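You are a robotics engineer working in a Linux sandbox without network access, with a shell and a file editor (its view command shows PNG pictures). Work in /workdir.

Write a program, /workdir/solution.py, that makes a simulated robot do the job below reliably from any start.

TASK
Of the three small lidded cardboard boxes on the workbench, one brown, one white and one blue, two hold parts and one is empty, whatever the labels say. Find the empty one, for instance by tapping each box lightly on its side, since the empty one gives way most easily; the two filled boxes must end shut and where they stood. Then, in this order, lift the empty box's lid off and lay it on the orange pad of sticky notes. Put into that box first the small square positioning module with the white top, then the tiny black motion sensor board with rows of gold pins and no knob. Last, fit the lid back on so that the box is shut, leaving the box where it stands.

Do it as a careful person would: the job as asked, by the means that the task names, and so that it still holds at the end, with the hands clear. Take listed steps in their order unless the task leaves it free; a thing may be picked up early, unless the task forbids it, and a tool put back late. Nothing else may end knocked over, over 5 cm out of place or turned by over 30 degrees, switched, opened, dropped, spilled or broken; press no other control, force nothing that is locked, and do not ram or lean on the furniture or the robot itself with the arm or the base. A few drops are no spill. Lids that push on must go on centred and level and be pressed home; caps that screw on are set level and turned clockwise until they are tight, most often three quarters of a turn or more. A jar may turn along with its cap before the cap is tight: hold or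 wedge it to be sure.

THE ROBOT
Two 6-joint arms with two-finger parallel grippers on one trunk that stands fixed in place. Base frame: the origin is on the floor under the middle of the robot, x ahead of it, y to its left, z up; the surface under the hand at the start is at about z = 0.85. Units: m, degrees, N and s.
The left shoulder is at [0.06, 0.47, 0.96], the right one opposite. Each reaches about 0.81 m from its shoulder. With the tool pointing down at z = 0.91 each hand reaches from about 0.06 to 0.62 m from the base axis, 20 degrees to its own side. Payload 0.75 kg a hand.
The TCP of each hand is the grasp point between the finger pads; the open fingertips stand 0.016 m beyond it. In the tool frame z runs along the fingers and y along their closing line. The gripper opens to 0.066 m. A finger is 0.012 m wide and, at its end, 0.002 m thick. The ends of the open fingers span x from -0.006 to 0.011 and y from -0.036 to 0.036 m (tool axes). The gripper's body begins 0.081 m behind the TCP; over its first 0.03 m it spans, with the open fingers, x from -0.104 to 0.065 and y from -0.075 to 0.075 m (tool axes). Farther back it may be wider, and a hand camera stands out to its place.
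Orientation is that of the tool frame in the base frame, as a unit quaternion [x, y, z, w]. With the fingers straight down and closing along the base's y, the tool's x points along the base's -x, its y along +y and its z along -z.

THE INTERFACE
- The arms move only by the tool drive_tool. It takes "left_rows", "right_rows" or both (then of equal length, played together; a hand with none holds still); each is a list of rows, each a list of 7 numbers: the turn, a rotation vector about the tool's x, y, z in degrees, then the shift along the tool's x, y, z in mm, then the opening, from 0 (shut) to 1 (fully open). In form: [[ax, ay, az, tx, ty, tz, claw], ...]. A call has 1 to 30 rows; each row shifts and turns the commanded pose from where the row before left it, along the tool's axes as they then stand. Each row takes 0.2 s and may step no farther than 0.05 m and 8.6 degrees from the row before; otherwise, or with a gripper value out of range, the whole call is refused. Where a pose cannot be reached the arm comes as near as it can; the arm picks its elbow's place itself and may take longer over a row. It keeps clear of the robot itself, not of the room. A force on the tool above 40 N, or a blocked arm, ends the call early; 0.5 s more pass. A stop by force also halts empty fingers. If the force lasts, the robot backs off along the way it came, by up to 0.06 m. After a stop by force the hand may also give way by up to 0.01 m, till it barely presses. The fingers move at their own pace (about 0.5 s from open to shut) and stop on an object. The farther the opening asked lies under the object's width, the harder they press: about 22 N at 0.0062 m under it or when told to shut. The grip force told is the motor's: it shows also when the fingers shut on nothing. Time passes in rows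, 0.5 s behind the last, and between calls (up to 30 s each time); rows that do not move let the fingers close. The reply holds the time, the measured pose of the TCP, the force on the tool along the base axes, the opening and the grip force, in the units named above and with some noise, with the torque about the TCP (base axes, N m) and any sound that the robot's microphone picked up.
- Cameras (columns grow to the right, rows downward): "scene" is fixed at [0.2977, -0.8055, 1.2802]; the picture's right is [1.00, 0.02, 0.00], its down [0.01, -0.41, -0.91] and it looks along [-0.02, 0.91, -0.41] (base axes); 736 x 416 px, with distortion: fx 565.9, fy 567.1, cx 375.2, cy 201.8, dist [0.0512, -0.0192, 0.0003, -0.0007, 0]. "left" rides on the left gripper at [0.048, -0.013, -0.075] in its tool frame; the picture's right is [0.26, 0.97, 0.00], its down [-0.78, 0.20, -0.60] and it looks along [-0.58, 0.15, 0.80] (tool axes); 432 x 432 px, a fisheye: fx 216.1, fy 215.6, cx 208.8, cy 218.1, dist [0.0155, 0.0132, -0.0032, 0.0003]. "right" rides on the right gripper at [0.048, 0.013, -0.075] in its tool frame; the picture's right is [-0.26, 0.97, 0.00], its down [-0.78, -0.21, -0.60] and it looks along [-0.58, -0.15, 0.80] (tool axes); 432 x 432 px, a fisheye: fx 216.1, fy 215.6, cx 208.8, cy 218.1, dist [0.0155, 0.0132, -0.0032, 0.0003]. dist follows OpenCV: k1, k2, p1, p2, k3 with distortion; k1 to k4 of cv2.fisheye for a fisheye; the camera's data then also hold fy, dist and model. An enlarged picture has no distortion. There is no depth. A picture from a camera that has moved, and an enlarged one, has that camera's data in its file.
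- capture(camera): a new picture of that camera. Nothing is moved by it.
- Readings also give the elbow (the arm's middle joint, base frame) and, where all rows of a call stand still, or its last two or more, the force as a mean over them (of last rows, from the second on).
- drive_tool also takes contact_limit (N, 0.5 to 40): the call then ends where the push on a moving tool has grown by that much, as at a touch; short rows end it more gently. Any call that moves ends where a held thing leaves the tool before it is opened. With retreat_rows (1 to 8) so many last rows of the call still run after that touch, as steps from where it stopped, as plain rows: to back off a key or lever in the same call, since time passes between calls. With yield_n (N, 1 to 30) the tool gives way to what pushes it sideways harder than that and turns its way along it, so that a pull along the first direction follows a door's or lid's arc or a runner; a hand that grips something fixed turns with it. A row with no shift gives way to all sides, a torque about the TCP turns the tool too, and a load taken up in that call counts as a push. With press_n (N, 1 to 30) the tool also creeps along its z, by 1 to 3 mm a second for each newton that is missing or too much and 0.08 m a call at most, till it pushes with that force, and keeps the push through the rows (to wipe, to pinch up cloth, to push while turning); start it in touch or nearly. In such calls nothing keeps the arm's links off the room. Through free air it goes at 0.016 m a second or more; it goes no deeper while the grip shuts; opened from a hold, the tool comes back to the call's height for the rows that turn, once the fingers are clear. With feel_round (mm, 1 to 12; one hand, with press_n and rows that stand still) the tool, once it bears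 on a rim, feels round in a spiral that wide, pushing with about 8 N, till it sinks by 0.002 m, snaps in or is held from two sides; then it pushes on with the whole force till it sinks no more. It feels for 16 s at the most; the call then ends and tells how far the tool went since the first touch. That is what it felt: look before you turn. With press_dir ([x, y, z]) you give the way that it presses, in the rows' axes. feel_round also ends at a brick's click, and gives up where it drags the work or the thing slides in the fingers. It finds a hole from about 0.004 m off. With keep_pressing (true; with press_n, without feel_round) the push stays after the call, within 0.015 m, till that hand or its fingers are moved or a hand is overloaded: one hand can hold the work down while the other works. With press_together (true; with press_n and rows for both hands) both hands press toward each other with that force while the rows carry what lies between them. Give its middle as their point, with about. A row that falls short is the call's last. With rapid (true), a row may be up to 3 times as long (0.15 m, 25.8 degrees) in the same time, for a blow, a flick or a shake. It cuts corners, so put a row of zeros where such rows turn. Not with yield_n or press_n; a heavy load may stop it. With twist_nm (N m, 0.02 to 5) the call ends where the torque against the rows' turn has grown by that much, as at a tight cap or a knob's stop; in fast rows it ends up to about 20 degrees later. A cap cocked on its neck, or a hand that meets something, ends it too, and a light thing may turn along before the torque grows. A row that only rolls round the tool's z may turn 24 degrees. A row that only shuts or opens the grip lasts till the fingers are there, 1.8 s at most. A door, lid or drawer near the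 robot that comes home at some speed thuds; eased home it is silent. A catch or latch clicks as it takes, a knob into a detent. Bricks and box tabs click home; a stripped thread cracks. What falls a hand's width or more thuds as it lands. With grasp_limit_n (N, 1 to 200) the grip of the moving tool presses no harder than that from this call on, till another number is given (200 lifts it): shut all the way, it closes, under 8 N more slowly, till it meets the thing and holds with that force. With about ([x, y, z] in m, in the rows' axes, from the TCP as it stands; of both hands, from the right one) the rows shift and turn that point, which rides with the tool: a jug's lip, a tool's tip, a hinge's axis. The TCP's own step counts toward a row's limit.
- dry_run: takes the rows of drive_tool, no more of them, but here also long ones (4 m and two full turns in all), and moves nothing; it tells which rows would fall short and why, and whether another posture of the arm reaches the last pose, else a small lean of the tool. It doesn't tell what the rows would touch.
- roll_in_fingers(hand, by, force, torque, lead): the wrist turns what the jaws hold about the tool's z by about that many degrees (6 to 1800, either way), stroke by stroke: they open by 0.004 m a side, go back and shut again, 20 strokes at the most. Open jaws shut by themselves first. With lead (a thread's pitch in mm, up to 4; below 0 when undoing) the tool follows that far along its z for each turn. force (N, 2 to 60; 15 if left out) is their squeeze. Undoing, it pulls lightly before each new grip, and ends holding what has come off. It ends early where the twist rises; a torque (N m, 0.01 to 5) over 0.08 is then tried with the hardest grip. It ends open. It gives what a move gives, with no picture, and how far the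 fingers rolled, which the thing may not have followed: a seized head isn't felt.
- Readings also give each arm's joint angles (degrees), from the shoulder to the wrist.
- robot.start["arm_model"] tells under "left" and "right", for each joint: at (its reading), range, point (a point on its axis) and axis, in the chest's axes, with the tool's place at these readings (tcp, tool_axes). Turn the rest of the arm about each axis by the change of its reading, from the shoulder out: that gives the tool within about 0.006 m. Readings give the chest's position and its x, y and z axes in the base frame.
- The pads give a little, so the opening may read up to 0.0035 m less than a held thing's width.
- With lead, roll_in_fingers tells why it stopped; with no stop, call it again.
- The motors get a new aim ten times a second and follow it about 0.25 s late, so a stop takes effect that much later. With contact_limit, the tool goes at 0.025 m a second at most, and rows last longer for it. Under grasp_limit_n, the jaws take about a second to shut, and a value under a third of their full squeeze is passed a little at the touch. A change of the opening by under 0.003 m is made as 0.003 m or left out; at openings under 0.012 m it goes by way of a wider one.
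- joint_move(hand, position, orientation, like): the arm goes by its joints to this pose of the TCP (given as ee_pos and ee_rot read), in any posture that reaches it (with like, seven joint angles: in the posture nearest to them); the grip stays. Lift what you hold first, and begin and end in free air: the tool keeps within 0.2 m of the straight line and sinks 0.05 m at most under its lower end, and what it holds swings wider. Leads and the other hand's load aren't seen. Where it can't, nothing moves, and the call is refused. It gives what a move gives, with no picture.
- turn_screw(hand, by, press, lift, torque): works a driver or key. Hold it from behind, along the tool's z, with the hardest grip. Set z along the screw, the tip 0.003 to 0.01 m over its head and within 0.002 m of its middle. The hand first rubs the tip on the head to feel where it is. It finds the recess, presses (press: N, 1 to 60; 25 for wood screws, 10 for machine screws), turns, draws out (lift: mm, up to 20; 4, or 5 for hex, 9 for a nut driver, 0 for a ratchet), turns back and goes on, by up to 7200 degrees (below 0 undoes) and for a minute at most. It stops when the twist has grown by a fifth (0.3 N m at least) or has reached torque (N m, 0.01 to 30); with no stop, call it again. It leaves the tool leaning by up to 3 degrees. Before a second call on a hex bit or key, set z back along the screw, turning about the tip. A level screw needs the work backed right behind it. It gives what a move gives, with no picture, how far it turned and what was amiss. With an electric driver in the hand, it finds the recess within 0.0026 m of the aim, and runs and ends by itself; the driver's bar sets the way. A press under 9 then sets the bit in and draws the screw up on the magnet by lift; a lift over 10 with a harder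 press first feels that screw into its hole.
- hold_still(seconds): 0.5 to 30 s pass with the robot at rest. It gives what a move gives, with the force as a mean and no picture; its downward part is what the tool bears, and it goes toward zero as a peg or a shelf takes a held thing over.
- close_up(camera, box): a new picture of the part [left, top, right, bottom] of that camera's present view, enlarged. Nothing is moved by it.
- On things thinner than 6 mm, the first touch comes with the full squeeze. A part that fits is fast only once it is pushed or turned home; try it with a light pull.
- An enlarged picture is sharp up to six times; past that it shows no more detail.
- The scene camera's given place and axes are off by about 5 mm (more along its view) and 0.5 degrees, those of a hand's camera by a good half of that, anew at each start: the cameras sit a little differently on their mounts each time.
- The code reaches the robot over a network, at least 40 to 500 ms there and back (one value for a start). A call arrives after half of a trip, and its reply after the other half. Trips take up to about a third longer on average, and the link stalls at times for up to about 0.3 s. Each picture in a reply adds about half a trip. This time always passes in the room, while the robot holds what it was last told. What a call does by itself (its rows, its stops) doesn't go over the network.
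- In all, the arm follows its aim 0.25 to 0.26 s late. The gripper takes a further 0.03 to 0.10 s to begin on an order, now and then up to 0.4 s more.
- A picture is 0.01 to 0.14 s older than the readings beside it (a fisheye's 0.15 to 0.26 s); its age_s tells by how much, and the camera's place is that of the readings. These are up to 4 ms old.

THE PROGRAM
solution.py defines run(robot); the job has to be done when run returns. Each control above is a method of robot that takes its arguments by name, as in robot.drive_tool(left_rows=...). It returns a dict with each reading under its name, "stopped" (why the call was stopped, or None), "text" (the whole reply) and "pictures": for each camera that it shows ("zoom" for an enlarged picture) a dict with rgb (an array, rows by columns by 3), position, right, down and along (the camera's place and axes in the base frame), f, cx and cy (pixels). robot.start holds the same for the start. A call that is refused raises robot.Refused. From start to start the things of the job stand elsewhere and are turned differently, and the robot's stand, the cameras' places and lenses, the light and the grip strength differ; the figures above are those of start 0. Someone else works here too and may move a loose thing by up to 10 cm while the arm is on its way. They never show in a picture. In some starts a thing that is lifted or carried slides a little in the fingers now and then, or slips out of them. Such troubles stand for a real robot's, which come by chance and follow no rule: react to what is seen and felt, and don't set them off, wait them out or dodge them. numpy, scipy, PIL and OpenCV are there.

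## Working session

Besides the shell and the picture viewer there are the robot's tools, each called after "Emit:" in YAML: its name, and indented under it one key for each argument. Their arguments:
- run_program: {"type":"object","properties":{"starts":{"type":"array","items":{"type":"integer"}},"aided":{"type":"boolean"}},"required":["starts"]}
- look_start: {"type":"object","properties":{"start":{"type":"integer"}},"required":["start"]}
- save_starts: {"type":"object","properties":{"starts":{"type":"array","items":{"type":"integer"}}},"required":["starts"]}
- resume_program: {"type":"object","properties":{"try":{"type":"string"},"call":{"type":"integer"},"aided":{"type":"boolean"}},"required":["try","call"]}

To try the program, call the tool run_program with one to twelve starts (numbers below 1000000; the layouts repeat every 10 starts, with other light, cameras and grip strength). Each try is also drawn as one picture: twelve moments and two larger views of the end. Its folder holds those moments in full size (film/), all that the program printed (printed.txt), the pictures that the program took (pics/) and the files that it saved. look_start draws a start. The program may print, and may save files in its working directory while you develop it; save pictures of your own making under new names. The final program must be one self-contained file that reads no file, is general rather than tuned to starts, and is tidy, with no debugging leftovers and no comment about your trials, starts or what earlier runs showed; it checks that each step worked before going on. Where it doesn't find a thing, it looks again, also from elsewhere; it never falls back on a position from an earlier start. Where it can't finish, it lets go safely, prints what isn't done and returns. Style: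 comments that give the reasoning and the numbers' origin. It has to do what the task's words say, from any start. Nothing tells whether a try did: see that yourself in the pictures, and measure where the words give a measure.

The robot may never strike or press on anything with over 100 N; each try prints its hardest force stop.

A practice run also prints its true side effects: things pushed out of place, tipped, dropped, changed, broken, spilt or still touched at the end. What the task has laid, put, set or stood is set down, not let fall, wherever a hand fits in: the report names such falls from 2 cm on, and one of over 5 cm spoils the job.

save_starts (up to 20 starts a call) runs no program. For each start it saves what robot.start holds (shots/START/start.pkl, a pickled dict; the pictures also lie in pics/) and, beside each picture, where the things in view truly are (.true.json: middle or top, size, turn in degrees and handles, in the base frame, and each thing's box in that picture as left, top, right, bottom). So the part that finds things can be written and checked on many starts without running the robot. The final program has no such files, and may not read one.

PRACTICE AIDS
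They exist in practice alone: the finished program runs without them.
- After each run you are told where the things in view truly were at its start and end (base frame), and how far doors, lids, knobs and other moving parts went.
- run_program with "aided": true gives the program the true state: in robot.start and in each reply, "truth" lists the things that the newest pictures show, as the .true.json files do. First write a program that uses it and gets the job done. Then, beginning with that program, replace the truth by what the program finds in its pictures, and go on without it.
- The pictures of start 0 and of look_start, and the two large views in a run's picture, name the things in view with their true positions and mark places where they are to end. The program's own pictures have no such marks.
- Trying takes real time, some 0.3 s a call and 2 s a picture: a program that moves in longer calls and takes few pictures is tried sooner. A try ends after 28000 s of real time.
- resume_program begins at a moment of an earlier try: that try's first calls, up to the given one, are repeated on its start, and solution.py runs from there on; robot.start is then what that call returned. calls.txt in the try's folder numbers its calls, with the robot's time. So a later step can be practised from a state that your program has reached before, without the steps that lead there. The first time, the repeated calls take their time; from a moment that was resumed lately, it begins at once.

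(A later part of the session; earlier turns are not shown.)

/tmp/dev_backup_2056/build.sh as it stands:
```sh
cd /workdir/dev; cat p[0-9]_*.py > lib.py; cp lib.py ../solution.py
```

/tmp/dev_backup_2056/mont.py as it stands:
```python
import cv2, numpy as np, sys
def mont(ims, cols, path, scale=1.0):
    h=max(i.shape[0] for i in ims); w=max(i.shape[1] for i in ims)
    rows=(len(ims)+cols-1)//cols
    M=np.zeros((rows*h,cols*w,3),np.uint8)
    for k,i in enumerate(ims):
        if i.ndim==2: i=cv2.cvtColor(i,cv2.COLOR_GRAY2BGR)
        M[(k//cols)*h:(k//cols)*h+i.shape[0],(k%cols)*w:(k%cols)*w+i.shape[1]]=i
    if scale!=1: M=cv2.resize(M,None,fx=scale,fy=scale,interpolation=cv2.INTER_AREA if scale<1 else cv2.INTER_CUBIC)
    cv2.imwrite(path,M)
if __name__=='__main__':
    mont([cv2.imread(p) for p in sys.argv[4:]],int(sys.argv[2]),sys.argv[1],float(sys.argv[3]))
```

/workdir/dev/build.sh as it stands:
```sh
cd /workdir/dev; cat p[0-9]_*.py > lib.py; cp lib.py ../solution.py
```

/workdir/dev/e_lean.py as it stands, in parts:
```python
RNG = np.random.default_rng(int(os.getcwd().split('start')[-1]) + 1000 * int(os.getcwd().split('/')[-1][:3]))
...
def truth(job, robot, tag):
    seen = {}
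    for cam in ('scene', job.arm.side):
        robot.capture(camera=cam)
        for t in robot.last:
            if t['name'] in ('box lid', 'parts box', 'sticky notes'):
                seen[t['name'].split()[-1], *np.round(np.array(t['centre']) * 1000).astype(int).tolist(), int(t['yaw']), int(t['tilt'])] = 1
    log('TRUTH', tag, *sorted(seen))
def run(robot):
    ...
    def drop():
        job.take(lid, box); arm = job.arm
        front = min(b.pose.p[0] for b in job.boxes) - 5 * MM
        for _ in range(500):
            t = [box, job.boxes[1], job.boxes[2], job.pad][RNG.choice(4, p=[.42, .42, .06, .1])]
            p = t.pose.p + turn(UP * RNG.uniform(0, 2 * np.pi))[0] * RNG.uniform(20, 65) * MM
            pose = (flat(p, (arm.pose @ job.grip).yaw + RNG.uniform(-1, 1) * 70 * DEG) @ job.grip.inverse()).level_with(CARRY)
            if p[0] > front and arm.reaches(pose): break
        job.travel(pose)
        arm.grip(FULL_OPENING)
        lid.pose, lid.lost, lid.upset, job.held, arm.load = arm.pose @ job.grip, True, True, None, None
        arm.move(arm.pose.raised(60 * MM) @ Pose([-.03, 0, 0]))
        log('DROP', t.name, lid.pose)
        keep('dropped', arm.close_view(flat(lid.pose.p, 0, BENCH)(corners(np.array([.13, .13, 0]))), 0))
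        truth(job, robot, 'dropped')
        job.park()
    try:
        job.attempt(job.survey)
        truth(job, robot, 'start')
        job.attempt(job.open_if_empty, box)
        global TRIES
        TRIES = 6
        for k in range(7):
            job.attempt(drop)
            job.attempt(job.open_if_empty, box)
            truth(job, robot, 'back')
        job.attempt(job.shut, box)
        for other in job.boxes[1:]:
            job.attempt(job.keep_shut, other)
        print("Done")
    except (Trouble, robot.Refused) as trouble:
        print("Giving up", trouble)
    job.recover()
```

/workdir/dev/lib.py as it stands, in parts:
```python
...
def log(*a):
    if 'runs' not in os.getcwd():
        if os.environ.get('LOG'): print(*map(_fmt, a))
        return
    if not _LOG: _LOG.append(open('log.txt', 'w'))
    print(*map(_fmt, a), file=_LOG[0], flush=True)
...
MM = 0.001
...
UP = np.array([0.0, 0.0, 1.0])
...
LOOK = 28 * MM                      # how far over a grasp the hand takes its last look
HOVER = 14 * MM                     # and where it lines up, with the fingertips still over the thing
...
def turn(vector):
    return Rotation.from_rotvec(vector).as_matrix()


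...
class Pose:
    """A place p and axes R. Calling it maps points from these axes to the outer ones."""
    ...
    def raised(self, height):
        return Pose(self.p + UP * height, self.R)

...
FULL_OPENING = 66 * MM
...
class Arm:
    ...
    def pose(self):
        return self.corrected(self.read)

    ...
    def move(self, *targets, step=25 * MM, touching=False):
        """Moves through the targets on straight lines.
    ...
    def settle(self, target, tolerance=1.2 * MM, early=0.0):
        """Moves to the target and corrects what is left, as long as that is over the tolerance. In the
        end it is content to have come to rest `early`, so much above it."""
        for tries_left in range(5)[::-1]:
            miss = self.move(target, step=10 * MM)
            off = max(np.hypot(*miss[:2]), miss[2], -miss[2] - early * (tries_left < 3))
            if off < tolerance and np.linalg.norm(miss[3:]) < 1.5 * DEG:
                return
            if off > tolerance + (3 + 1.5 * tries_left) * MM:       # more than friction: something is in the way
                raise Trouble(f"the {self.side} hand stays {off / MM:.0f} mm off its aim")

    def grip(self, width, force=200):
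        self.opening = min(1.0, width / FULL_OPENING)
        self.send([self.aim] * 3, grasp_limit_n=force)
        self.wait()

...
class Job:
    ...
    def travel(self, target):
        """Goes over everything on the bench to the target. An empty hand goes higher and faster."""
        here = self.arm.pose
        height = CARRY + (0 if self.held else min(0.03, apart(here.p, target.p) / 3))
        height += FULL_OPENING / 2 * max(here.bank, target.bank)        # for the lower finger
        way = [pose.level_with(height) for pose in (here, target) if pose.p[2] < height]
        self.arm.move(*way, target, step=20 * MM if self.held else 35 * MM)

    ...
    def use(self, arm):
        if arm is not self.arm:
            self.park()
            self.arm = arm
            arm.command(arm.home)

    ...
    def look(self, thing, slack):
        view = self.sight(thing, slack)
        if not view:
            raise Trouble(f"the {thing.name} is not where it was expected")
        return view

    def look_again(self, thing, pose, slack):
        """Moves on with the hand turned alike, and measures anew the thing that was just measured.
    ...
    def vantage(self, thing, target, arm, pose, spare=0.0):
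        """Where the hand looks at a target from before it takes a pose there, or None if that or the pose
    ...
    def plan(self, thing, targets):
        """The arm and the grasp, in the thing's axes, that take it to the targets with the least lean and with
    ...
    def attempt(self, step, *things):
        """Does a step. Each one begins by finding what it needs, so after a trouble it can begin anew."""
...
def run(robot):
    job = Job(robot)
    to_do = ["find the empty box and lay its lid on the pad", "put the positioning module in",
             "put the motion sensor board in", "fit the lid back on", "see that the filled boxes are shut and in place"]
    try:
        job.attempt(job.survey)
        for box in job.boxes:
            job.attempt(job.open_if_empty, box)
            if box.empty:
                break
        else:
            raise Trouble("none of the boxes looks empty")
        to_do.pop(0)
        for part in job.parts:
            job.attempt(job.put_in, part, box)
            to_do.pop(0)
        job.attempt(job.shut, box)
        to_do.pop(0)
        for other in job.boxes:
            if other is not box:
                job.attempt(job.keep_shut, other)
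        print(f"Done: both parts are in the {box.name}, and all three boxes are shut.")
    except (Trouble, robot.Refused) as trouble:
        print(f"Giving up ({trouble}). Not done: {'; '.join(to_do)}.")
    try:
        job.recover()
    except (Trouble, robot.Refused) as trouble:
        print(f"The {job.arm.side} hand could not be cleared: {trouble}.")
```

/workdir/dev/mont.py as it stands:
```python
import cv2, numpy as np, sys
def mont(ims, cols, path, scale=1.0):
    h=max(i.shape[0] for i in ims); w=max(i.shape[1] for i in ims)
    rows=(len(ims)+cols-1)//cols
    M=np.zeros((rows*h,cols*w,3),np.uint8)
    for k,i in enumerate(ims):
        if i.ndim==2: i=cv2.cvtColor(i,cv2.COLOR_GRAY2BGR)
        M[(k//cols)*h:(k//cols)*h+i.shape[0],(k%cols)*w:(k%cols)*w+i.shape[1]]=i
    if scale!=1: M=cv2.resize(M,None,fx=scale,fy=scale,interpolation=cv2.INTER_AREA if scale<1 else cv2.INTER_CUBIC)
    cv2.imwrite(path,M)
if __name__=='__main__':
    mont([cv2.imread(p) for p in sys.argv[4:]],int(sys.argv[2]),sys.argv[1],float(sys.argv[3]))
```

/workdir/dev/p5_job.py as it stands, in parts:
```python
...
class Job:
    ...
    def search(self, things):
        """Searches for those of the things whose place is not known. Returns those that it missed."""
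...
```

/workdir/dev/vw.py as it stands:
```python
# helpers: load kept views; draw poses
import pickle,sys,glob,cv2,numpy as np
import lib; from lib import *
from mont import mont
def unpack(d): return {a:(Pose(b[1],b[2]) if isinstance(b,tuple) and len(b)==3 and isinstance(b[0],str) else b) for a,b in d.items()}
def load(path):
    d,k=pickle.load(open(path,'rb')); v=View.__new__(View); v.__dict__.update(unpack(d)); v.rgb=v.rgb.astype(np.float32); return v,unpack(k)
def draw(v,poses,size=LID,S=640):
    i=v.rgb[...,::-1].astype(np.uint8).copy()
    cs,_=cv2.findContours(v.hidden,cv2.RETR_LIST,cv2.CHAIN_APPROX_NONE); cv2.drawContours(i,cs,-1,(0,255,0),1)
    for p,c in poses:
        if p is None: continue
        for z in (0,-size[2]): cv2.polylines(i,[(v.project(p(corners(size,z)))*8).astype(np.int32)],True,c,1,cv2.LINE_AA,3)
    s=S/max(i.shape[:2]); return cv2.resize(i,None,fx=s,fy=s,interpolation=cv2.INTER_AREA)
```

View /workdir/dev/m1.png

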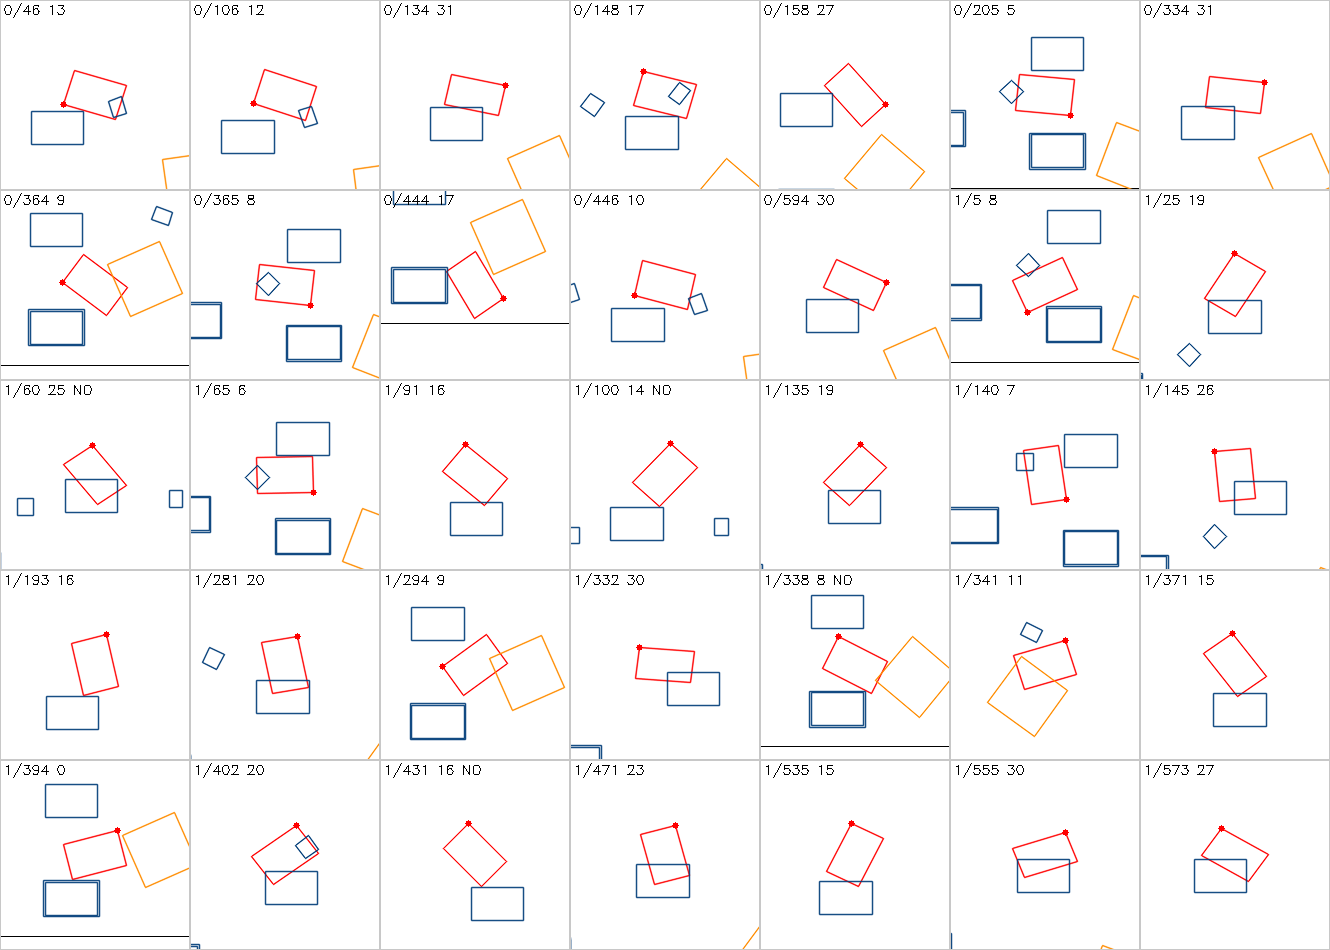

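```bash
cd /workdir/dev && for s in 207 209; do echo == $s; grep -v -e '  force' -e guesses -e '  fit' -e '  view' -e waiting ../runs/082_start$s/log.txt | grep -B24 "TROUBLE the white lid does not sit" | sed -e 's/ level .*//' | grep -v "note white lid None" | cut -c1-130; done; echo; python3 - <<'EOF'
import re,glob,numpy as np
for f in sorted(glob.glob('/workdir/runs/082*/log.txt')):
    L=[l for l in open(f) if re.match('plan|gripped|regard|TROUBLE',l)]
    for i,l in enumerate(L):
        if l.startswith('plan white'):
            m=re.search(r'tilt \[\s*(\S+)\s+(\S+?)\s*\]',l)
            if m and np.hypot(*map(float,m.groups()))>24 and L[i+1].startswith('grip'): print(f[-11:-8],m.group(0),L[i+1].strip()[18:70],'|',L[i+2].strip()[17:70])
EOF
```

```text
== 207
  note white lid <[261.3 291.8 871. ] yaw 126.8 tilt [ 7.9 19. ]> left
plan white lid 26.11 left <[260.7 290.2 866.6] yaw 124.5 tilt [-12.3 -13. ]> 12.12
  miss [-0.4  1.5  0.8] 0
  note white lid <[258.3 295.7 871.9] yaw 126.1 tilt [ 8.6 19.2]> left
  miss [ 0.3 -0.3 -1.7] 0
  note white lid <[258.3 296.7 870.7] yaw 125.6 tilt [ 9.1 18.4]> left
  again white lid <[ 1.  -0.9 -0.7] yaw -0.1 tilt [-1.   0.1]>
  miss [-0.4 -0.8 -0.5] 0
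  miss [0.1 0.5 1.6] 0
  miss [1.4 0.1 1.2] 0
  miss [1.1 0.4 0.2] 0
gripped white lid 47.90 <[ 0.4  1.  -5.1] yaw -0.3 tilt [7.6 0. ]>
  miss [0.  0.3 0.6] 1
  miss [0.1 0.8 0.2] 0
regard white lid <[-0.9  0.  -0.7] yaw -0.5 tilt [ 0.9 -0.1]>
  miss [ 0.2  0.5 -3.7] 0
regard white lid <[ 0.1 -0.1 -0.1] yaw -0.0 tilt [ 0.2 -0. ]>
  note pad of sticky notes <[240.1 -39.8 856.9] yaw -7.6 tilt [-0.7 -0.5]> left
  miss [ 0.9 -0.9  0.6] 0
  miss [0.5 1.6 0.3] 0
  miss [ 0.1  1.7 -1.1] 1
  miss [-0.2  1.3  2.5] 1
  note white lid <[237.6 -42.1 869.9] yaw 172.2 tilt [-2.7  1.7]> left
check white lid <[1.6 2.  1.9] yaw -0.1 tilt [ 2.9 -1.3]> 4.38
TROUBLE the white lid does not sit right on the pad of sticky notes
== 209
  note white lid <[291.4 -77.4 877.7] yaw 122.4 tilt [ 10.  -20.1]> right
plan white lid 15.83 right <[290.5 -75.7 873.2] yaw -58.5 tilt [1.6 1.5]> 11.72
  miss [ 0.4 -1.3 -0.1] 0
  note white lid <[296.5 -76.2 876.7] yaw 119.4 tilt [ 13.3 -22.8]> right
  miss [ 2.1 -1.1  0.3] 0
  note white lid <[294.3 -75.1 876.5] yaw -60.3 tilt [ 10.2 -23.1]> right
  again white lid <[-1.7 -1.3 -1.1] yaw 0.2 tilt [-1.3 -2.9]>
  miss [ 0.  -0.2  0.4] 0
  miss [-0.6 -0.2 -0.7] 0
gripped white lid 47.90 <[ 1.8  1.1 -3.8] yaw 0.2 tilt [22.  -0.1]>
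  miss [-0.2  0.2  3.1] 1
  miss [ 1.8 -0.1  1.8] 0
regard white lid <[ 2.1  0.2 -0.8] yaw 0.0 tilt [-0.2  1.2]>
  miss [-0.6 -1.6 -1.9] 0
regard white lid <[-0.  -0.  -0.1] yaw 0.0 tilt [-0.3 -0. ]>
  note pad of sticky notes <[ 232.2 -439.6  857.1] yaw 33.5 tilt [2.  0.8]> right
  miss [-1.1  0.3 -0.4] 0
  miss [0.4 0.2 0.5] 0
  miss [-0.7 -0.  -1.9] 1
  miss [-1.1 -0.1  0.1] 1
  note white lid <[ 233.4 -435.7  871.6] yaw -146.1 tilt [-0.9 -1.4]> right
check white lid <[-1.1 -3.   3.6] yaw 0.3 tilt [1.5 0.7]> 4.84
TROUBLE the white lid does not sit right on the pad of sticky notes

204 tilt [-9.8 25.9] 47.60 <[ 0.1  0.1 -4.4] yaw -0.0 tilt [0.1 0. ]> | <[-0.3  0.1 -0.7] yaw 0.0 tilt [1.3 0.5]>
205 tilt [18.6 18.9] 47.90 <[ 0.9 -0.4 -3.7] yaw 0.2 tilt [-0.1  0.3]> | <[ 1.2  0.  -0.7] yaw 0.3 tilt [1.5 0.5]>
205 tilt [-24.2  25. ] 48.00 <[-2.7  0.6 -3.4] yaw 180.0 tilt [-24.    0.2] | <[ 0.9 -0.1  0.1] yaw -1.0 tilt [-0.3 -0.4]>
207 tilt [15.5 23.9] 47.90 <[ 0.5  0.3 -4.5] yaw 0.0 tilt [ 0.  -0.2]> | <[ 0.3 -0.2 -1.3] yaw -0.2 tilt [ 0.6 -0.6]>
207 tilt [-24.2  18.1] 47.90 <[-0.2 -0.2 -4. ] yaw -0.0 tilt [0.  0.1]> | <[-1.6 -0.1 -1.5] yaw -0.1 tilt [ 0.2 -0.4]>
207 tilt [-33.8  -6.8] 47.90 <[-0.1  0.2 -4.1] yaw -0.1 tilt [ 0.1 -0.1]> | <[ 0.9 -0.1 -0. ] yaw -0.3 tilt [ 0.6 -0.2]>
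207 tilt [24.5 -5.6] 47.90 <[-1.2  0.2 -4.9] yaw -0.1 tilt [-0.1 -0.1]> | <[-0.5  0.  -0.6] yaw -0.1 tilt [ 0.7 -0.2]>
209 tilt [23.5 13.5] 47.90 <[ 0.9  0.7 -5.3] yaw -0.2 tilt [-0.2 -0.2]> |  arm was stopped: stopped in row 7 (right hand): the 
209 tilt [24.  15.9] 47.90 <[-0.1 -0.8 -4.1] yaw -0.3 tilt [0.  0.3]> | <[-0.4  0.1 -1.4] yaw -0.1 tilt [1.3 0.4]>
209 tilt [-30.    6.3] 47.90 <[ 0.3 -0.2 -4.1] yaw 0.0 tilt [ 2.6 -0. ]> | <[ 0.   0.1 -0.5] yaw -0.0 tilt [0.9 0.1]>
```

```bash
cd /workdir/dev && python3 - <<'EOF'
t=open('e_lean.py').read()
t=t.replace('''    try:
        job.attempt(job.survey)''','''    def shove(b):
        l = b.lid; arm, grasp = job.plan(l, [b]); job.use(arm)
        kept = l.pose, l.seen_from, b.pose
        job.travel(job.vantage(l, l, arm, l.pose @ grasp)); job.look(l, 20 * MM)
        job.look_again(l, l.pose @ grasp.raised(LOOK), 8 * MM)
        arm.settle(l.pose @ grasp.raised(HOVER), 2 * MM); arm.settle(l.pose @ grasp); arm.grip(0, 6)
        d = turn(UP * RNG.uniform(-1.3, 1.3))[0] * RNG.uniform(18, 40) * MM
        arm.move(Pose(arm.pose.p + d, arm.pose.R), step=5 * MM, touching=True); arm.grip(FULL_OPENING)
        arm.move(arm.pose.raised(40 * MM), step=8 * MM, touching=True); log('SHOVE', d / MM)
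        l.pose, l.seen_from, b.pose = kept
        truth(job, robot, 'shoved')
    try:
        job.attempt(job.survey)''').replace('''        job.attempt(job.shut, box)
''','''        job.attempt(job.shut, box)
        job.attempt(shove, job.boxes[1])
        TRIES = 12
''').replace('range(7)','range(5)').replace('''        print("Done")''','''        truth(job, robot, 'end'); print("Done")''').replace("uniform(20, 65)","uniform(25, 85)")
open('e_lean2.py','w').write(t)
EOF
sh build.sh; cat lib.py e_lean2.py > ../solution.py
```

```text
(no output)
```

Emit:
run_program:
  starts: [200,201,202,203,206,208]
  aided: true

```text
start 200: the program ran to its end; ended at 1115 s after 736 calls; force stops 0; side effects: none; picture: runs/083_start200/film.png
truly, at the start (base frame, m): box lid middle [0.43, -0.017, 0.869], turned -90.0 degrees; sticky notes middle [0.384, -0.257, 0.855], turned 122.0 degrees; positioning module middle [0.415, 0.071, 0.853], turned 20.0 degrees; parts box middle [0.43, -0.017, 0.861], turned -90.0 degrees; motion sensor board middle [0.426, -0.13, 0.856], turned 70.0 degrees; box lid middle [0.3, -0.017, 0.869], turned -90.0 degrees; box lid middle [0.33, 0.143, 0.869], turned -90.0 degrees; parts box middle [0.3, -0.017, 0.861], turned -90.0 degrees; parts box middle [0.33, 0.143, 0.861], turned -90.0 degrees; black lead middle [0.549, -0.033, 0.864]; servo plug middle [0.623, -0.186, 0.853], turned 0.0 degrees; encoder knob middle [0.559, 0.019, 0.875], turned to 0.0 degrees (shut 0.0, open 360.0); red lead middle [0.553, 0.145, 0.865]; display module middle [0.563, 0.066, 0.854], turned -88.0 degrees; rotary encoder middle [0.563, 0.019, 0.859], turned -87.0 degrees; servo lead middle [0.611, -0.068, 0.856]
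truly, at the end (base frame, m): box lid middle [0.43, -0.016, 0.869], turned -90.0 degrees; sticky notes middle [0.384, -0.257, 0.855], turned 122.0 degrees; positioning module middle [0.415, 0.071, 0.853], turned 20.0 degrees; parts box middle [0.429, -0.016, 0.861], turned -90.0 degrees; motion sensor board middle [0.335, -0.135, 0.856], turned 77.0 degrees; box lid middle [0.33, 0.143, 0.869], turned -90.0 degrees; parts box middle [0.33, 0.143, 0.861], turned -90.0 degrees; solder wire middle [0.588, -0.602, 0.876]; brass tip cleaner middle [0.61, -0.51, 0.863], turned -90.0 degrees; iron cord middle [0.601, -0.582, 0.857]; solder spool middle [0.62, -0.605, 0.888], turned to -0.0 degrees (shut 0.0, open 360.0); soldering iron middle [0.679, -0.425, 0.891], turned 0.0 degrees; solder reel stand middle [0.62, -0.605, 0.874], turned -90.0 degrees
truly, parts that move: encoder knob turns from 0 (shut) to 360 (open) degrees: 0 at the start, 0 to 0 on the way, 0 at the end; servo tester switch turns from -12 (shut) to 12 (open) degrees: -12 at the start, -12 to -12 on the way, -12 at the end; solder spool turns from 0 (shut) to 360 (open) degrees: -0 at the start, -0 to -0 on the way, -0 at the end; servo tester dial turns from -90 (shut) to 90 (open) degrees: 0 at the start, 0 to 0 on the way, 0 at the end
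The white box is empty.
Trouble: the right arm was stopped: stopped in row 8 (right hand): the held thing left the tool; the commanded pose is now the measured one.
Trouble: the blue lid is not where it was expected.
Done

start 201: the program ran to its end; ended at 2779 s after 1799 calls; force stops 0; side effects: parts box was pushed out of place; parts box lid was pushed out of place; picture: runs/083_start201/film.png
truly, at the start (base frame, m): box lid middle [0.38, 0.039, 0.869], turned -90.0 degrees; sticky notes middle [0.293, -0.118, 0.855], turned 144.0 degrees; positioning module middle [0.432, 0.132, 0.853], turned -139.0 degrees; parts box middle [0.38, 0.039, 0.861], turned -90.0 degrees; motion sensor board middle [0.378, -0.123, 0.856], turned 39.0 degrees; box lid middle [0.28, 0.199, 0.869], turned -90.0 degrees; parts box middle [0.28, 0.199, 0.861], turned -90.0 degrees; box lid middle [0.25, 0.039, 0.869], turned -90.0 degrees; parts box middle [0.25, 0.039, 0.861], turned -90.0 degrees; red lead middle [0.503, 0.095, 0.865]; black lead middle [0.499, -0.083, 0.864]; encoder knob middle [0.509, -0.031, 0.875], turned to 0.0 degrees (shut 0.0, open 360.0); rotary encoder middle [0.513, -0.031, 0.859], turned -87.0 degrees; display module middle [0.513, 0.016, 0.854], turned -88.0 degrees; protective film middle [0.513, 0.012, 0.86], turned -88.0 degrees; servo lead middle [0.561, -0.118, 0.856]
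truly, at the end (base frame, m): box lid middle [0.378, 0.039, 0.869], turned -90.0 degrees; sticky notes middle [0.293, -0.118, 0.855], turned 145.0 degrees; positioning module middle [0.432, 0.132, 0.853], turned -139.0 degrees; parts box middle [0.379, 0.04, 0.861], turned -90.0 degrees; motion sensor board middle [0.38, -0.119, 0.856], turned 46.0 degrees; box lid middle [0.28, 0.199, 0.869], turned -90.0 degrees; parts box middle [0.28, 0.199, 0.861], turned -90.0 degrees; brass tip cleaner middle [0.56, -0.56, 0.863], turned -90.0 degrees; solder wire middle [0.538, -0.652, 0.876]; soldering iron middle [0.629, -0.475, 0.891], turned 0.0 degrees; iron cord middle [0.551, -0.632, 0.857]; solder spool middle [0.57, -0.655, 0.888], turned to -0.0 degrees (shut 0.0, open 360.0); solder reel stand middle [0.57, -0.655, 0.874], turned -90.0 degrees; test probe middle [0.615, 0.315, 0.857], turned -90.0 degrees; header board middle [0.63, -0.345, 0.858], turned -90.0 degrees; servo plug middle [0.573, -0.236, 0.853], turned 0.0 degrees
truly, parts that move: encoder knob turns from 0 (shut) to 360 (open) degrees: 0 at the start, 0 to 0 on the way, 0 at the end; solder spool turns from 0 (shut) to 360 (open) degrees: -0 at the start, -0 to -0 on the way, -0 at the end; plus contact spring slides from 0 (shut) to 2 (open) mm: -0 at the start, -0 to -0 on the way, -0 at the end; servo tester switch turns from -12 (shut) to 12 (open) degrees: -12 at the start, -12 to -12 on the way, -12 at the end; servo tester dial turns from -90 (shut) to 90 (open) degrees: 0 at the start, 0 to 0 on the way, 0 at the end; meter dial turns from -60 (shut) to 60 (open) degrees: -60 at the start, -60 to -60 on the way, -60 at the end; station switch turns from -12 (shut) to 12 (open) degrees: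 -12 at the start, -12 to -12 on the way, -12 at the end; black fan switch turns from -12 (shut) to 12 (open) degrees: -12 at the start, -12 to -12 on the way, -12 at the end
The white box is empty.
Trouble: the blue lid is not where it was expected.
Trouble: the fingers had no room at the blue lid, so it was pushed along.
Trouble: the fingers had no room at the blue lid, so it was pushed along.
Trouble: the blue box is not where it was expected.
Trouble: the blue lid is not where it was expected.
Trouble: the blue lid is not where it was expected.
Trouble: the blue lid is not where it was expected.
Trouble: the blue lid is not where it was expected.
Trouble: the blue box is not where it was expected.
Trouble: the blue box is not where it was expected.
Trouble: not found: blue box.
Trouble: the blue box is too far to get to in one go.
Giving up no success in 12 tries

start 202: the program ran to its end; ended at 2625 s after 1723 calls; force stops 0; side effects: parts box lid was pushed out of place; iron rest was pushed out of place; parts box was pushed out of place; picture: runs/083_start202/film.png
truly, at the start (base frame, m): 
truly, at the end (base frame, m): box lid middle [0.379, -0.04, 0.869], turned -91.0 degrees; sticky notes middle [0.312, -0.309, 0.855], turned 141.0 degrees; positioning module middle [0.434, -0.06, 0.853], turned 85.0 degrees; parts box middle [0.38, -0.04, 0.861], turned -91.0 degrees; motion sensor board middle [0.426, -0.271, 0.856], turned 142.0 degrees; probe lead middle [0.542, 0.524, 0.857]; brass tip cleaner middle [0.56, -0.51, 0.863], turned -90.0 degrees; solder wire middle [0.538, -0.602, 0.876]; solder spool middle [0.57, -0.605, 0.888], turned to -0.0 degrees (shut 0.0, open 360.0); iron cord middle [0.555, -0.596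, 0.857]; box lid middle [0.28, 0.121, 0.869], turned -90.0 degrees; solder reel stand middle [0.57, -0.605, 0.874], turned -90.0 degrees; parts box middle [0.28, 0.121, 0.861], turned -90.0 degrees; probe lead middle [0.613, 0.494, 0.86]; test probe middle [0.615, 0.365, 0.857], turned -90.0 degrees; soldering iron middle [0.661, -0.471, 0.891], turned 0.0 degrees
truly, parts that move: solder spool turns from 0 (shut) to 360 (open) degrees: -0 at the start, -0 to -0 on the way, -0 at the end; servo tester switch turns from -12 (shut) to 12 (open) degrees: -12 at the start, -12 to -12 on the way, -12 at the end; servo tester dial turns from -90 (shut) to 90 (open) degrees: 0 at the start, 0 to 0 on the way, 0 at the end; encoder knob turns from 0 (shut) to 360 (open) degrees: 0 at the start, 0 to 0 on the way, 0 at the end; meter dial turns from -60 (shut) to 60 (open) degrees: -60 at the start, -60 to -60 on the way, -60 at the end; black fan switch turns from -12 (shut) to 12 (open) degrees: -12 at the start, -12 to -12 on the way, -12 at the end; station switch turns from -12 (shut) to 12 (open) degrees: -12 at the start, -12 to -12 on the way, -12 at the end; hot plate switch turns from -12 (shut) to 12 (open) degrees: -12 at the start, -12 to -12 on the way, -12 at the end
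The white box is empty.
Trouble: the blue lid is not where it was expected.
Trouble: the blue box is not where it was expected.
Trouble: the blue lid is not where it was expected.
Trouble: the blue box is not where it was expected.
Trouble: the blue lid is not where it was expected.
Trouble: the fingers did not get hold of the blue lid.
Trouble: the blue lid is not where it was expected.
Trouble: the blue box is not where it was expected.
Trouble: the blue box is not where it was expected.
Trouble: the blue box is too far to get to in one go.
Trouble: the blue lid is not where it was expected.
Trouble: the blue box is too far to get to in one go.
Giving up no success in 12 tries

start 203: the program ran to its end; ended at 2263 s after 1446 calls; force stops 0; side effects: parts box lid was pushed out of place; parts box was pushed out of place; picture: runs/083_start203/film.png
truly, at the start (base frame, m): box lid middle [0.38, 0.044, 0.869], turned -90.0 degrees; sticky notes middle [0.256, -0.132, 0.855], turned -22.0 degrees; positioning module middle [0.328, 0.102, 0.853], turned 42.0 degrees; parts box middle [0.38, 0.044, 0.861], turned -90.0 degrees; motion sensor board middle [0.392, -0.116, 0.856], turned -65.0 degrees; box lid middle [0.25, 0.044, 0.869], turned -90.0 degrees; box lid middle [0.28, 0.204, 0.869], turned -90.0 degrees; parts box middle [0.25, 0.044, 0.861], turned -90.0 degrees; parts box middle [0.28, 0.204, 0.861], turned -90.0 degrees; black lead middle [0.499, -0.083, 0.864]; encoder knob middle [0.509, -0.031, 0.875], turned to 0.0 degrees (shut 0.0, open 360.0); rotary encoder middle [0.513, -0.031, 0.859], turned -87.0 degrees; red lead middle [0.503, 0.095, 0.865]; charger board middle [0.516, -0.01, 0.854], turned -89.0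 degrees; protective film middle [0.513, 0.012, 0.86], turned -88.0 degrees; display module middle [0.513, 0.016, 0.854], turned -88.0 degrees
truly, at the end (base frame, m): box lid middle [0.379, 0.044, 0.869], turned 91.0 degrees; sticky notes middle [0.256, -0.132, 0.855], turned -22.0 degrees; parts box middle [0.379, 0.044, 0.861], turned -89.0 degrees; motion sensor board middle [0.392, -0.116, 0.856], turned -65.0 degrees; brass tip cleaner middle [0.56, -0.56, 0.863], turned -90.0 degrees; solder wire middle [0.538, -0.652, 0.876]; soldering iron middle [0.629, -0.475, 0.891], turned 0.0 degrees; iron cord middle [0.552, -0.632, 0.857]; solder spool middle [0.57, -0.655, 0.888], turned to -0.0 degrees (shut 0.0, open 360.0); solder reel stand middle [0.57, -0.655, 0.874], turned -90.0 degrees; test probe middle [0.615, 0.315, 0.857], turned -90.0 degrees; header board middle [0.63, -0.345, 0.858], turned -90.0 degrees; iron rest middle [0.657, -0.475, 0.876], turned -90.0 degrees
truly, parts that move: encoder knob turns from 0 (shut) to 360 (open) degrees: 0 at the start, 0 to 0 on the way, 0 at the end; solder spool turns from 0 (shut) to 360 (open) degrees: -0 at the start, -0 to -0 on the way, -0 at the end; servo tester switch turns from -12 (shut) to 12 (open) degrees: -12 at the start, -12 to -12 on the way, -12 at the end; servo tester dial turns from -90 (shut) to 90 (open) degrees: 0 at the start, 0 to 0 on the way, 0 at the end; meter dial turns from -60 (shut) to 60 (open) degrees: -60 at the start, -60 to -60 on the way, -60 at the end; plus contact spring slides from 0 (shut) to 2 (open) mm: -0 at the start, -0 to -0 on the way, -0 at the end; minus contact spring slides from 0 (shut) to 2 (open) mm: -0 at the start, -0 to -0 on the way, -0 at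 the end; hot plate switch turns from -12 (shut) to 12 (open) degrees: -12 at the start, -12 to -12 on the way, -12 at the end
The white box is empty.
Trouble: the pad of sticky notes is too far to get to in one go.
Trouble: the blue lid is not where it was expected.
Trouble: the fingers had no room at the blue lid, so it was pushed along.
Trouble: the blue box is not where it was expected.
Trouble: the blue lid is not where it was expected.
Trouble: the blue box is too far to get to in one go.
Trouble: the blue box is too far to get to in one go.
Trouble: the blue box is too far to get to in one go.
Trouble: the blue box is too far to get to in one go.
Trouble: the blue box is too far to get to in one go.
Trouble: the blue box is too far to get to in one go.
Trouble: the blue box is too far to get to in one go.
Trouble: the blue box is too far to get to in one go.
Giving up no success in 12 tries

start 206: the program ran to its end; ended at 1442 s after 848 calls; force stops 0; side effects: none; picture: runs/083_start206/film.png
truly, at the start (base frame, m): box lid middle [0.38, 0.191, 0.869], turned -90.0 degrees; sticky notes middle [0.305, 0.008, 0.855], turned -172.0 degrees; positioning module middle [0.421, 0.283, 0.853], turned -79.0 degrees; parts box middle [0.38, 0.191, 0.861], turned -90.0 degrees; motion sensor board middle [0.407, 0.111, 0.856], turned 137.0 degrees; box lid middle [0.25, 0.191, 0.869], turned -90.0 degrees; parts box middle [0.25, 0.191, 0.861], turned -90.0 degrees; encoder knob middle [0.509, -0.031, 0.875], turned to 0.0 degrees (shut 0.0, open 360.0); black lead middle [0.499, -0.083, 0.864]; box lid middle [0.28, 0.351, 0.869], turned -90.0 degrees; rotary encoder middle [0.513, -0.031, 0.859], turned -87.0 degrees; protective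 film middle [0.513, 0.012, 0.86], turned -88.0 degrees; display module middle [0.513, 0.016, 0.854], turned -88.0 degrees; red lead middle [0.503, 0.095, 0.865]; charger board middle [0.516, -0.01, 0.854], turned -89.0 degrees; parts box middle [0.28, 0.351, 0.861], turned -90.0 degrees
truly, at the end (base frame, m): box lid middle [0.378, 0.192, 0.869], turned -90.0 degrees; sticky notes middle [0.305, 0.008, 0.855], turned -172.0 degrees; positioning module middle [0.421, 0.283, 0.853], turned -79.0 degrees; parts box middle [0.379, 0.191, 0.861], turned -90.0 degrees; motion sensor board middle [0.407, 0.111, 0.856], turned 137.0 degrees; box lid middle [0.28, 0.351, 0.869], turned -90.0 degrees; parts box middle [0.28, 0.351, 0.861], turned -90.0 degrees; box lid middle [0.25, 0.19, 0.869], turned -91.0 degrees; probe lead middle [0.542, 0.474, 0.857]; parts box middle [0.25, 0.19, 0.861], turned -91.0 degrees; brass tip cleaner middle [0.56, -0.56, 0.863], turned -90.0 degrees; soldering iron middle [0.629, -0.475, 0.891], turned 0.0 degrees; probe lead middle [0.61, 0.445, 0.86]; iron cord middle [0.551, -0.632, 0.857]; solder spool middle [0.57, -0.655, 0.888], turned to -0.0 degrees (shut 0.0, open 360.0); solder reel stand middle [0.57, -0.655, 0.874], turned -90.0 degrees
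truly, parts that move: encoder knob turns from 0 (shut) to 360 (open) degrees: 0 at the start, 0 to 0 on the way, 0 at the end; meter dial turns from -60 (shut) to 60 (open) degrees: -60 at the start, -60 to -60 on the way, -60 at the end; solder spool turns from 0 (shut) to 360 (open) degrees: -0 at the start, -0 to -0 on the way, -0 at the end
The white box is empty.
Trouble: the fingers had no room at the white lid, so it was pushed along.
Trouble: the left arm was stopped: stopped in row 13 (left hand): the held thing left the tool; the commanded pose is now the measured one.
Trouble: the fingers had no room at the white lid, so it was pushed along.
Trouble: the blue lid is not where it was expected.
Done

start 208: the program ran to its end; ended at 2233 s after 1351 calls; force stops 0; side effects: parts box lid was pushed out of place; picture: runs/083_start208/film.png
truly, at the start (base frame, m): 
truly, at the end (base frame, m): box lid middle [0.379, 0.196, 0.869], turned 90.0 degrees; sticky notes middle [0.293, 0.091, 0.855], turned -40.0 degrees; positioning module middle [0.418, 0.274, 0.853], turned 63.0 degrees; parts box middle [0.379, 0.195, 0.861], turned -90.0 degrees; motion sensor board middle [0.403, 0.072, 0.856], turned -58.0 degrees; box lid middle [0.28, 0.355, 0.869], turned -90.0 degrees; parts box middle [0.28, 0.355, 0.861], turned -90.0 degrees; parts box middle [0.266, 0.218, 0.861], turned -77.0 degrees; pin header middle [0.252, 0.214, 0.853], turned -77.0 degrees; brass tip cleaner middle [0.56, -0.56, 0.863], turned -90.0 degrees; solder wire middle [0.538, -0.652, 0.876]; soldering iron middle [0.629, -0.475, 0.891], turned 0.0 degrees; iron cord middle [0.551, -0.632, 0.857]; solder spool middle [0.57, -0.655, 0.888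], turned to -0.0 degrees (shut 0.0, open 360.0); solder reel stand middle [0.57, -0.655, 0.874], turned -90.0 degrees; test probe middle [0.615, 0.315, 0.857], turned -90.0 degrees
truly, parts that move: solder spool turns from 0 (shut) to 360 (open) degrees: -0 at the start, -0 to -0 on the way, -0 at the end; encoder knob turns from 0 (shut) to 360 (open) degrees: 0 at the start, 0 to 0 on the way, 0 at the end; servo tester switch turns from -12 (shut) to 12 (open) degrees: -12 at the start, -12 to -12 on the way, -12 at the end; servo tester dial turns from -90 (shut) to 90 (open) degrees: 0 at the start, 0 to 0 on the way, 0 at the end; meter dial turns from -60 (shut) to 60 (open) degrees: -60 at the start, -60 to -60 on the way, -60 at the end; minus contact spring slides from 0 (shut) to 2 (open) mm: -0 at the start, -0 to -0 on the way, -0 at the end; servo horn turns from 0 (shut) to 90 (open) degrees: -0 at the start, -0 to -0 on the way, -0 at the end; hot plate switch turns from -12 (shut) to 12 (open) degrees: -12 at the start, -12 to -12 on the way, -12 at the end
The white box is empty.
Trouble: the fingers had no room at the white lid, so it was pushed along.
Trouble: the white lid does not sit right on the pad of sticky notes.
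Trouble: the blue lid is not where it was expected.
Trouble: the fingers had no room at the blue lid, so it was pushed along.
Trouble: the blue box is not where it was expected.
Trouble: the blue box is too far to get to in one go.
Trouble: the blue box is too far to get to in one go.
Trouble: the blue box is too far to get to in one go.
Trouble: the blue box is too far to get to in one go.
Trouble: the blue box is too far to get to in one go.
Trouble: the blue lid is not where it was expected.
Trouble: the blue box is too far to get to in one go.
Trouble: the blue box is too far to get to in one go.
Trouble: the blue lid is not where it was expected.
Giving up no success in 12 tries
```

```bash
cd /workdir/dev; for s in 201 202 203 208; do echo == $s; sed -n '/^SHOVE/,$p' ../runs/083_start$s/log.txt | grep -E "^(SHOVE|TRUTH|plan|push|TROUBLE|gripped|  note blue box|  note blue lid <)" | sed -e 's/ level .*//' -e "s/('notes'[^)]*)//" | grep -v "box None" | head -17 | cut -c1-175; done
```

```text
== 201
SHOVE [32.8 12.   0. ]
TRUTH shoved ('box', 280, 199, 861, -90, 0) ('box', 281, 50, 861, -90, 0) ('box', 379, 40, 861, -90, 0) ('lid', 280, 199, 869, -90, 0) ('lid', 282, 50, 869, -90, 0) ('lid', 37
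  note blue lid <[281.8  51.  872. ] yaw 88.9 tilt [ 0.5 -0.2]> left
TROUBLE the blue lid is not where it was expected
plan blue lid 449.38 left <[281.7  51.  865.6] yaw 88.9 tilt [-0.5  0.2]> -19.86
push blue lid left <[267.8 106.2 864.7] yaw -151.1 tilt [0. 0.]> <[291.   64.2 864.7] yaw -151.1 tilt [0. 0.]>
  note blue lid <[280.4  51.1 873.1] yaw 89.0 tilt [-0.  -0.7]> left
TROUBLE the fingers had no room at the blue lid, so it was pushed along
  note blue lid <[293.4  22.4 873.9] yaw 91.4 tilt [ 0.4 -0.6]> left
plan blue lid 426.97 right <[293.4  22.5 868.5] yaw -88.7 tilt [-0.7 15.4]> -11.66
push blue lid left <[281.  -29.1 866.4] yaw -13.6 tilt [0. 0.]> <[292.3  17.6 866.4] yaw -13.6 tilt [0. 0.]>
  note blue lid <[295.3  20.6 872.7] yaw 91.5 tilt [ 1.2 -0.4]> left
TROUBLE the fingers had no room at the blue lid, so it was pushed along
  note blue lid <[312.   53.9 874.8] yaw 75.9 tilt [ 0.1 -1.2]> left
plan blue lid 33.53 left <[312.   54.  868.5] yaw 76.0 tilt [-0.7 -1.2]> 3.65
  note blue lid <[313.7  53.  873.6] yaw 76.1 tilt [ 1.1 -0.1]> left
  note blue lid <[312.6  52.6 873.6] yaw 76.4 tilt [ 0.4 -0.3]> left
== 202
SHOVE [ 11.5 -37.2   0. ]
TRUTH shoved ('box', 260, -75, 861, -90, 0) ('box', 280, 121, 861, -90, 0) ('box', 380, -40, 861, -91, 0) ('lid', 260, -75, 869, -90, 0) ('lid', 280, 121, 869, -90, 0) ('lid',
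  note blue lid <[253.7 -84.6 873.2] yaw 91.1 tilt [ 0.2 -0.1]> left
TROUBLE the blue lid is not where it was expected
plan blue lid 75.64 right <[253.7 -84.6 869. ] yaw -89.0 tilt [-0.8 32.9]> 2.02
  note blue lid <[257.6 -73.8 873.4] yaw 89.8 tilt [1.  0.2]> right
  note blue lid <[257.4 -73.9 872.6] yaw 89.8 tilt [1.1 0.1]> right
gripped blue lid 48.20 <[-2.   0.5 -2.2] yaw -180.0 tilt [-32.7   0.1]>
TROUBLE the blue box is not where it was expected
  note blue box <[ 619.  -295.7  874.4] yaw -1.3 tilt [1.9 0.2]> right
plan blue lid 182.47 right <[257.4 -73.3 871.2] yaw -91.0 tilt [-0.7 33.1]> 53.11
TROUBLE the blue lid is not where it was expected
  note blue lid <[266.9 -67.9 866.7] yaw 88.4 tilt [-1.5 -7.2]> right
plan blue lid 185.04 right <[267.  -67.3 861.6] yaw -92.0 tilt [  1.  -10.3]> 44.22
  note blue lid <[262.  -70.5 865.4] yaw 89.1 tilt [-1.7 -7.6]> right
  note blue lid <[262.  -71.7 868.5] yaw 89.5 tilt [-1.8 -7.1]> right
gripped blue lid 47.70 <[ 1.7  1.  -4. ] yaw 180.0 tilt [17. -0.]>
== 203
SHOVE [33.4 -9.5  0. ]
TRUTH shoved ('box', 280, 204, 861, -90, 0) ('box', 284, 35, 861, -90, 0) ('box', 379, 44, 861, -89, 0) ('lid', 280, 204, 869, -90, 0) ('lid', 284, 35, 869, -90, 0) ('lid', 37
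  note blue lid <[290.   43.7 871.6] yaw 89.2 tilt [ 0.2 -0.3]> left
TROUBLE the blue lid is not where it was expected
plan blue lid 455.18 left <[290.   43.7 865.2] yaw -90.8 tilt [-0.2  0.3]> -21.02
push blue lid left <[290.7  91.7 864.4] yaw 179.2 tilt [0. 0.]> <[290.   43.7 864.4] yaw 179.2 tilt [0. 0.]>
  note blue lid <[287.4  42.6 873.2] yaw 89.1 tilt [ 0.3 -0. ]> left
TROUBLE the fingers had no room at the blue lid, so it was pushed along
  note blue lid <[278.4 -11.5 872.3] yaw 92.9 tilt [1.4 0. ]> right
plan blue lid 27.82 left <[278.2 -11.5 866.9] yaw 93.3 tilt [ -0.6 -14.9]> 21.05
  note blue lid <[289.5   0.7 870.8] yaw 89.8 tilt [0.4 0.4]> left
  note blue lid <[288.2  -0.3 871.3] yaw 89.8 tilt [0.3 0.1]> left
gripped blue lid 48.30 <[-1.2 -0.6 -5.2] yaw 0.1 tilt [-14.9   0.1]>
TROUBLE the blue box is not where it was expected
  note blue box <[659.1 172.7 860.6] yaw 165.5 tilt [ 1.7 -0.9]> left
plan blue lid 226.24 left <[288.8  -0.2 869. ] yaw 89.9 tilt [ -0.  -33.3]> 26.80
  note blue lid <[288.  -1. 878.] yaw 88.9 tilt [-1.1  7.9]> left
== 208
SHOVE [ 21.6 -13.6   0. ]
TRUTH shoved
  note blue lid <[277.2 180.7 872.1] yaw 87.6 tilt [ 0.3 -0.4]> left
TROUBLE the blue lid is not where it was expected
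plan blue lid 401.56 left <[277.2 180.8 865.6] yaw -92.4 tilt [-0.3  0.4]> -10.77
push blue lid left <[289.6 132.2 864.7] yaw -2.4 tilt [0. 0.]> <[291.6 180.1 864.7] yaw -2.4 tilt [0. 0.]>
  note blue lid <[277.8 181.3 872.8] yaw 87.8 tilt [0.1 0.3]> left
TROUBLE the fingers had no room at the blue lid, so it was pushed along
  note blue lid <[266.1 222.8 873.3] yaw 102.2 tilt [ 0.7 -0.2]> left
plan blue lid 68.85 left <[266.  222.8 868.9] yaw 102.6 tilt [  5.9 -29.9]> 2.09
  note blue lid <[260.4 219.9 869.9] yaw 99.5 tilt [1.4 0. ]> left
  note blue lid <[259.4 217.3 868.8] yaw 99.5 tilt [1.6 0.1]> left
gripped blue lid 47.90 <[-2.2 -0.2 -4.3] yaw -0.2 tilt [-30.7  -0. ]>
TROUBLE the blue box is not where it was expected
  note blue box <[655.3 170.  861.9] yaw 166.4 tilt [ 2.1 -1.1]> left
plan blue lid 222.19 left <[261.9 215.9 868.9] yaw 100.5 tilt [  4.9 -33.1]> 53.58
  note blue lid <[265.3 220.2 878.1] yaw 100.6 tilt [7.5 8.9]> left
```

```bash
cd /workdir/dev; python3 - <<'EOF'
import re,glob
from vw import *
rows=[];ims=[]
for f in sorted(glob.glob('/workdir/runs/08[0-3]*/log.txt')):
    view=None;q=[]
    for l in open(f):
        if l.startswith('  view'): view=l.split(None,2)[1:]; q=[]
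        elif l.startswith('    fit') and ' box ' in l: q.append(float(l.split()[-1]))
        elif re.match(r'  note \w+ box <',l):
            x=float(re.search(r'<\[\s*(\S+)',l).group(1)); rows.append((f[14:26],int(view[0]),view[1].strip(),x,max(q) if q else -1))
for kind in ('look','scan'):
    for false in (0,1):
        r=[a for a in rows if a[2].startswith(kind) and (a[3]>470)==false]
        print(kind,'false' if false else 'true',len(r),sorted(round(a[4],2) for a in r)[:40])
F=[a for a in rows if a[3]>470]
seen=set()
for a in F:
    key=(a[0],round(a[3]/30))
    if key in seen: continue
    seen.add(key); v,k=load(glob.glob(f'/workdir/runs/{a[0]}/views/{a[1]:03d}_*')[0]); i=draw(v,[],S=330); cv2.putText(i,f'{a[0][-3:]} {a[3]:.0f} q{a[4]:.2f}',(3,16),0,.6,(0,0,255),2); ims.append(i)
for a in [a for a in rows if a[3]<470 and 'blue' in a[2]][:4]:
    v,k=load(glob.glob(f'/workdir/runs/{a[0]}/views/{a[1]:03d}_*')[0]); i=draw(v,[],S=330); cv2.putText(i,f'{a[0][-3:]} {a[3]:.0f} q{a[4]:.2f}',(3,16),0,.6,(0,0,255),2); ims.append(i)
mont(ims[:12],4,'m1.png')
EOF
```

```text
look true 49 [0.95, 0.98, 0.98, 0.98, 0.98, 0.99, 0.99, 0.99, 0.99, 0.99, 0.99, 0.99, 0.99, 0.99, 0.99, 0.99, 0.99, 0.99, 0.99, 0.99, 0.99, 0.99, 0.99, 0.99, 0.99, 0.99, 1.0, 1.0, 1.0, 1.0, 1.0, 1.0, 1.0, 1.0, 1.0, 1.0, 1.0, 1.0, 1.0, 1.0]
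look false 0 []
scan true 2 [1.0, 1.0]
scan false 9 [0.72, 0.73, 0.73, 0.74, 0.74, 0.74, 0.75, 0.77, 0.83]
```

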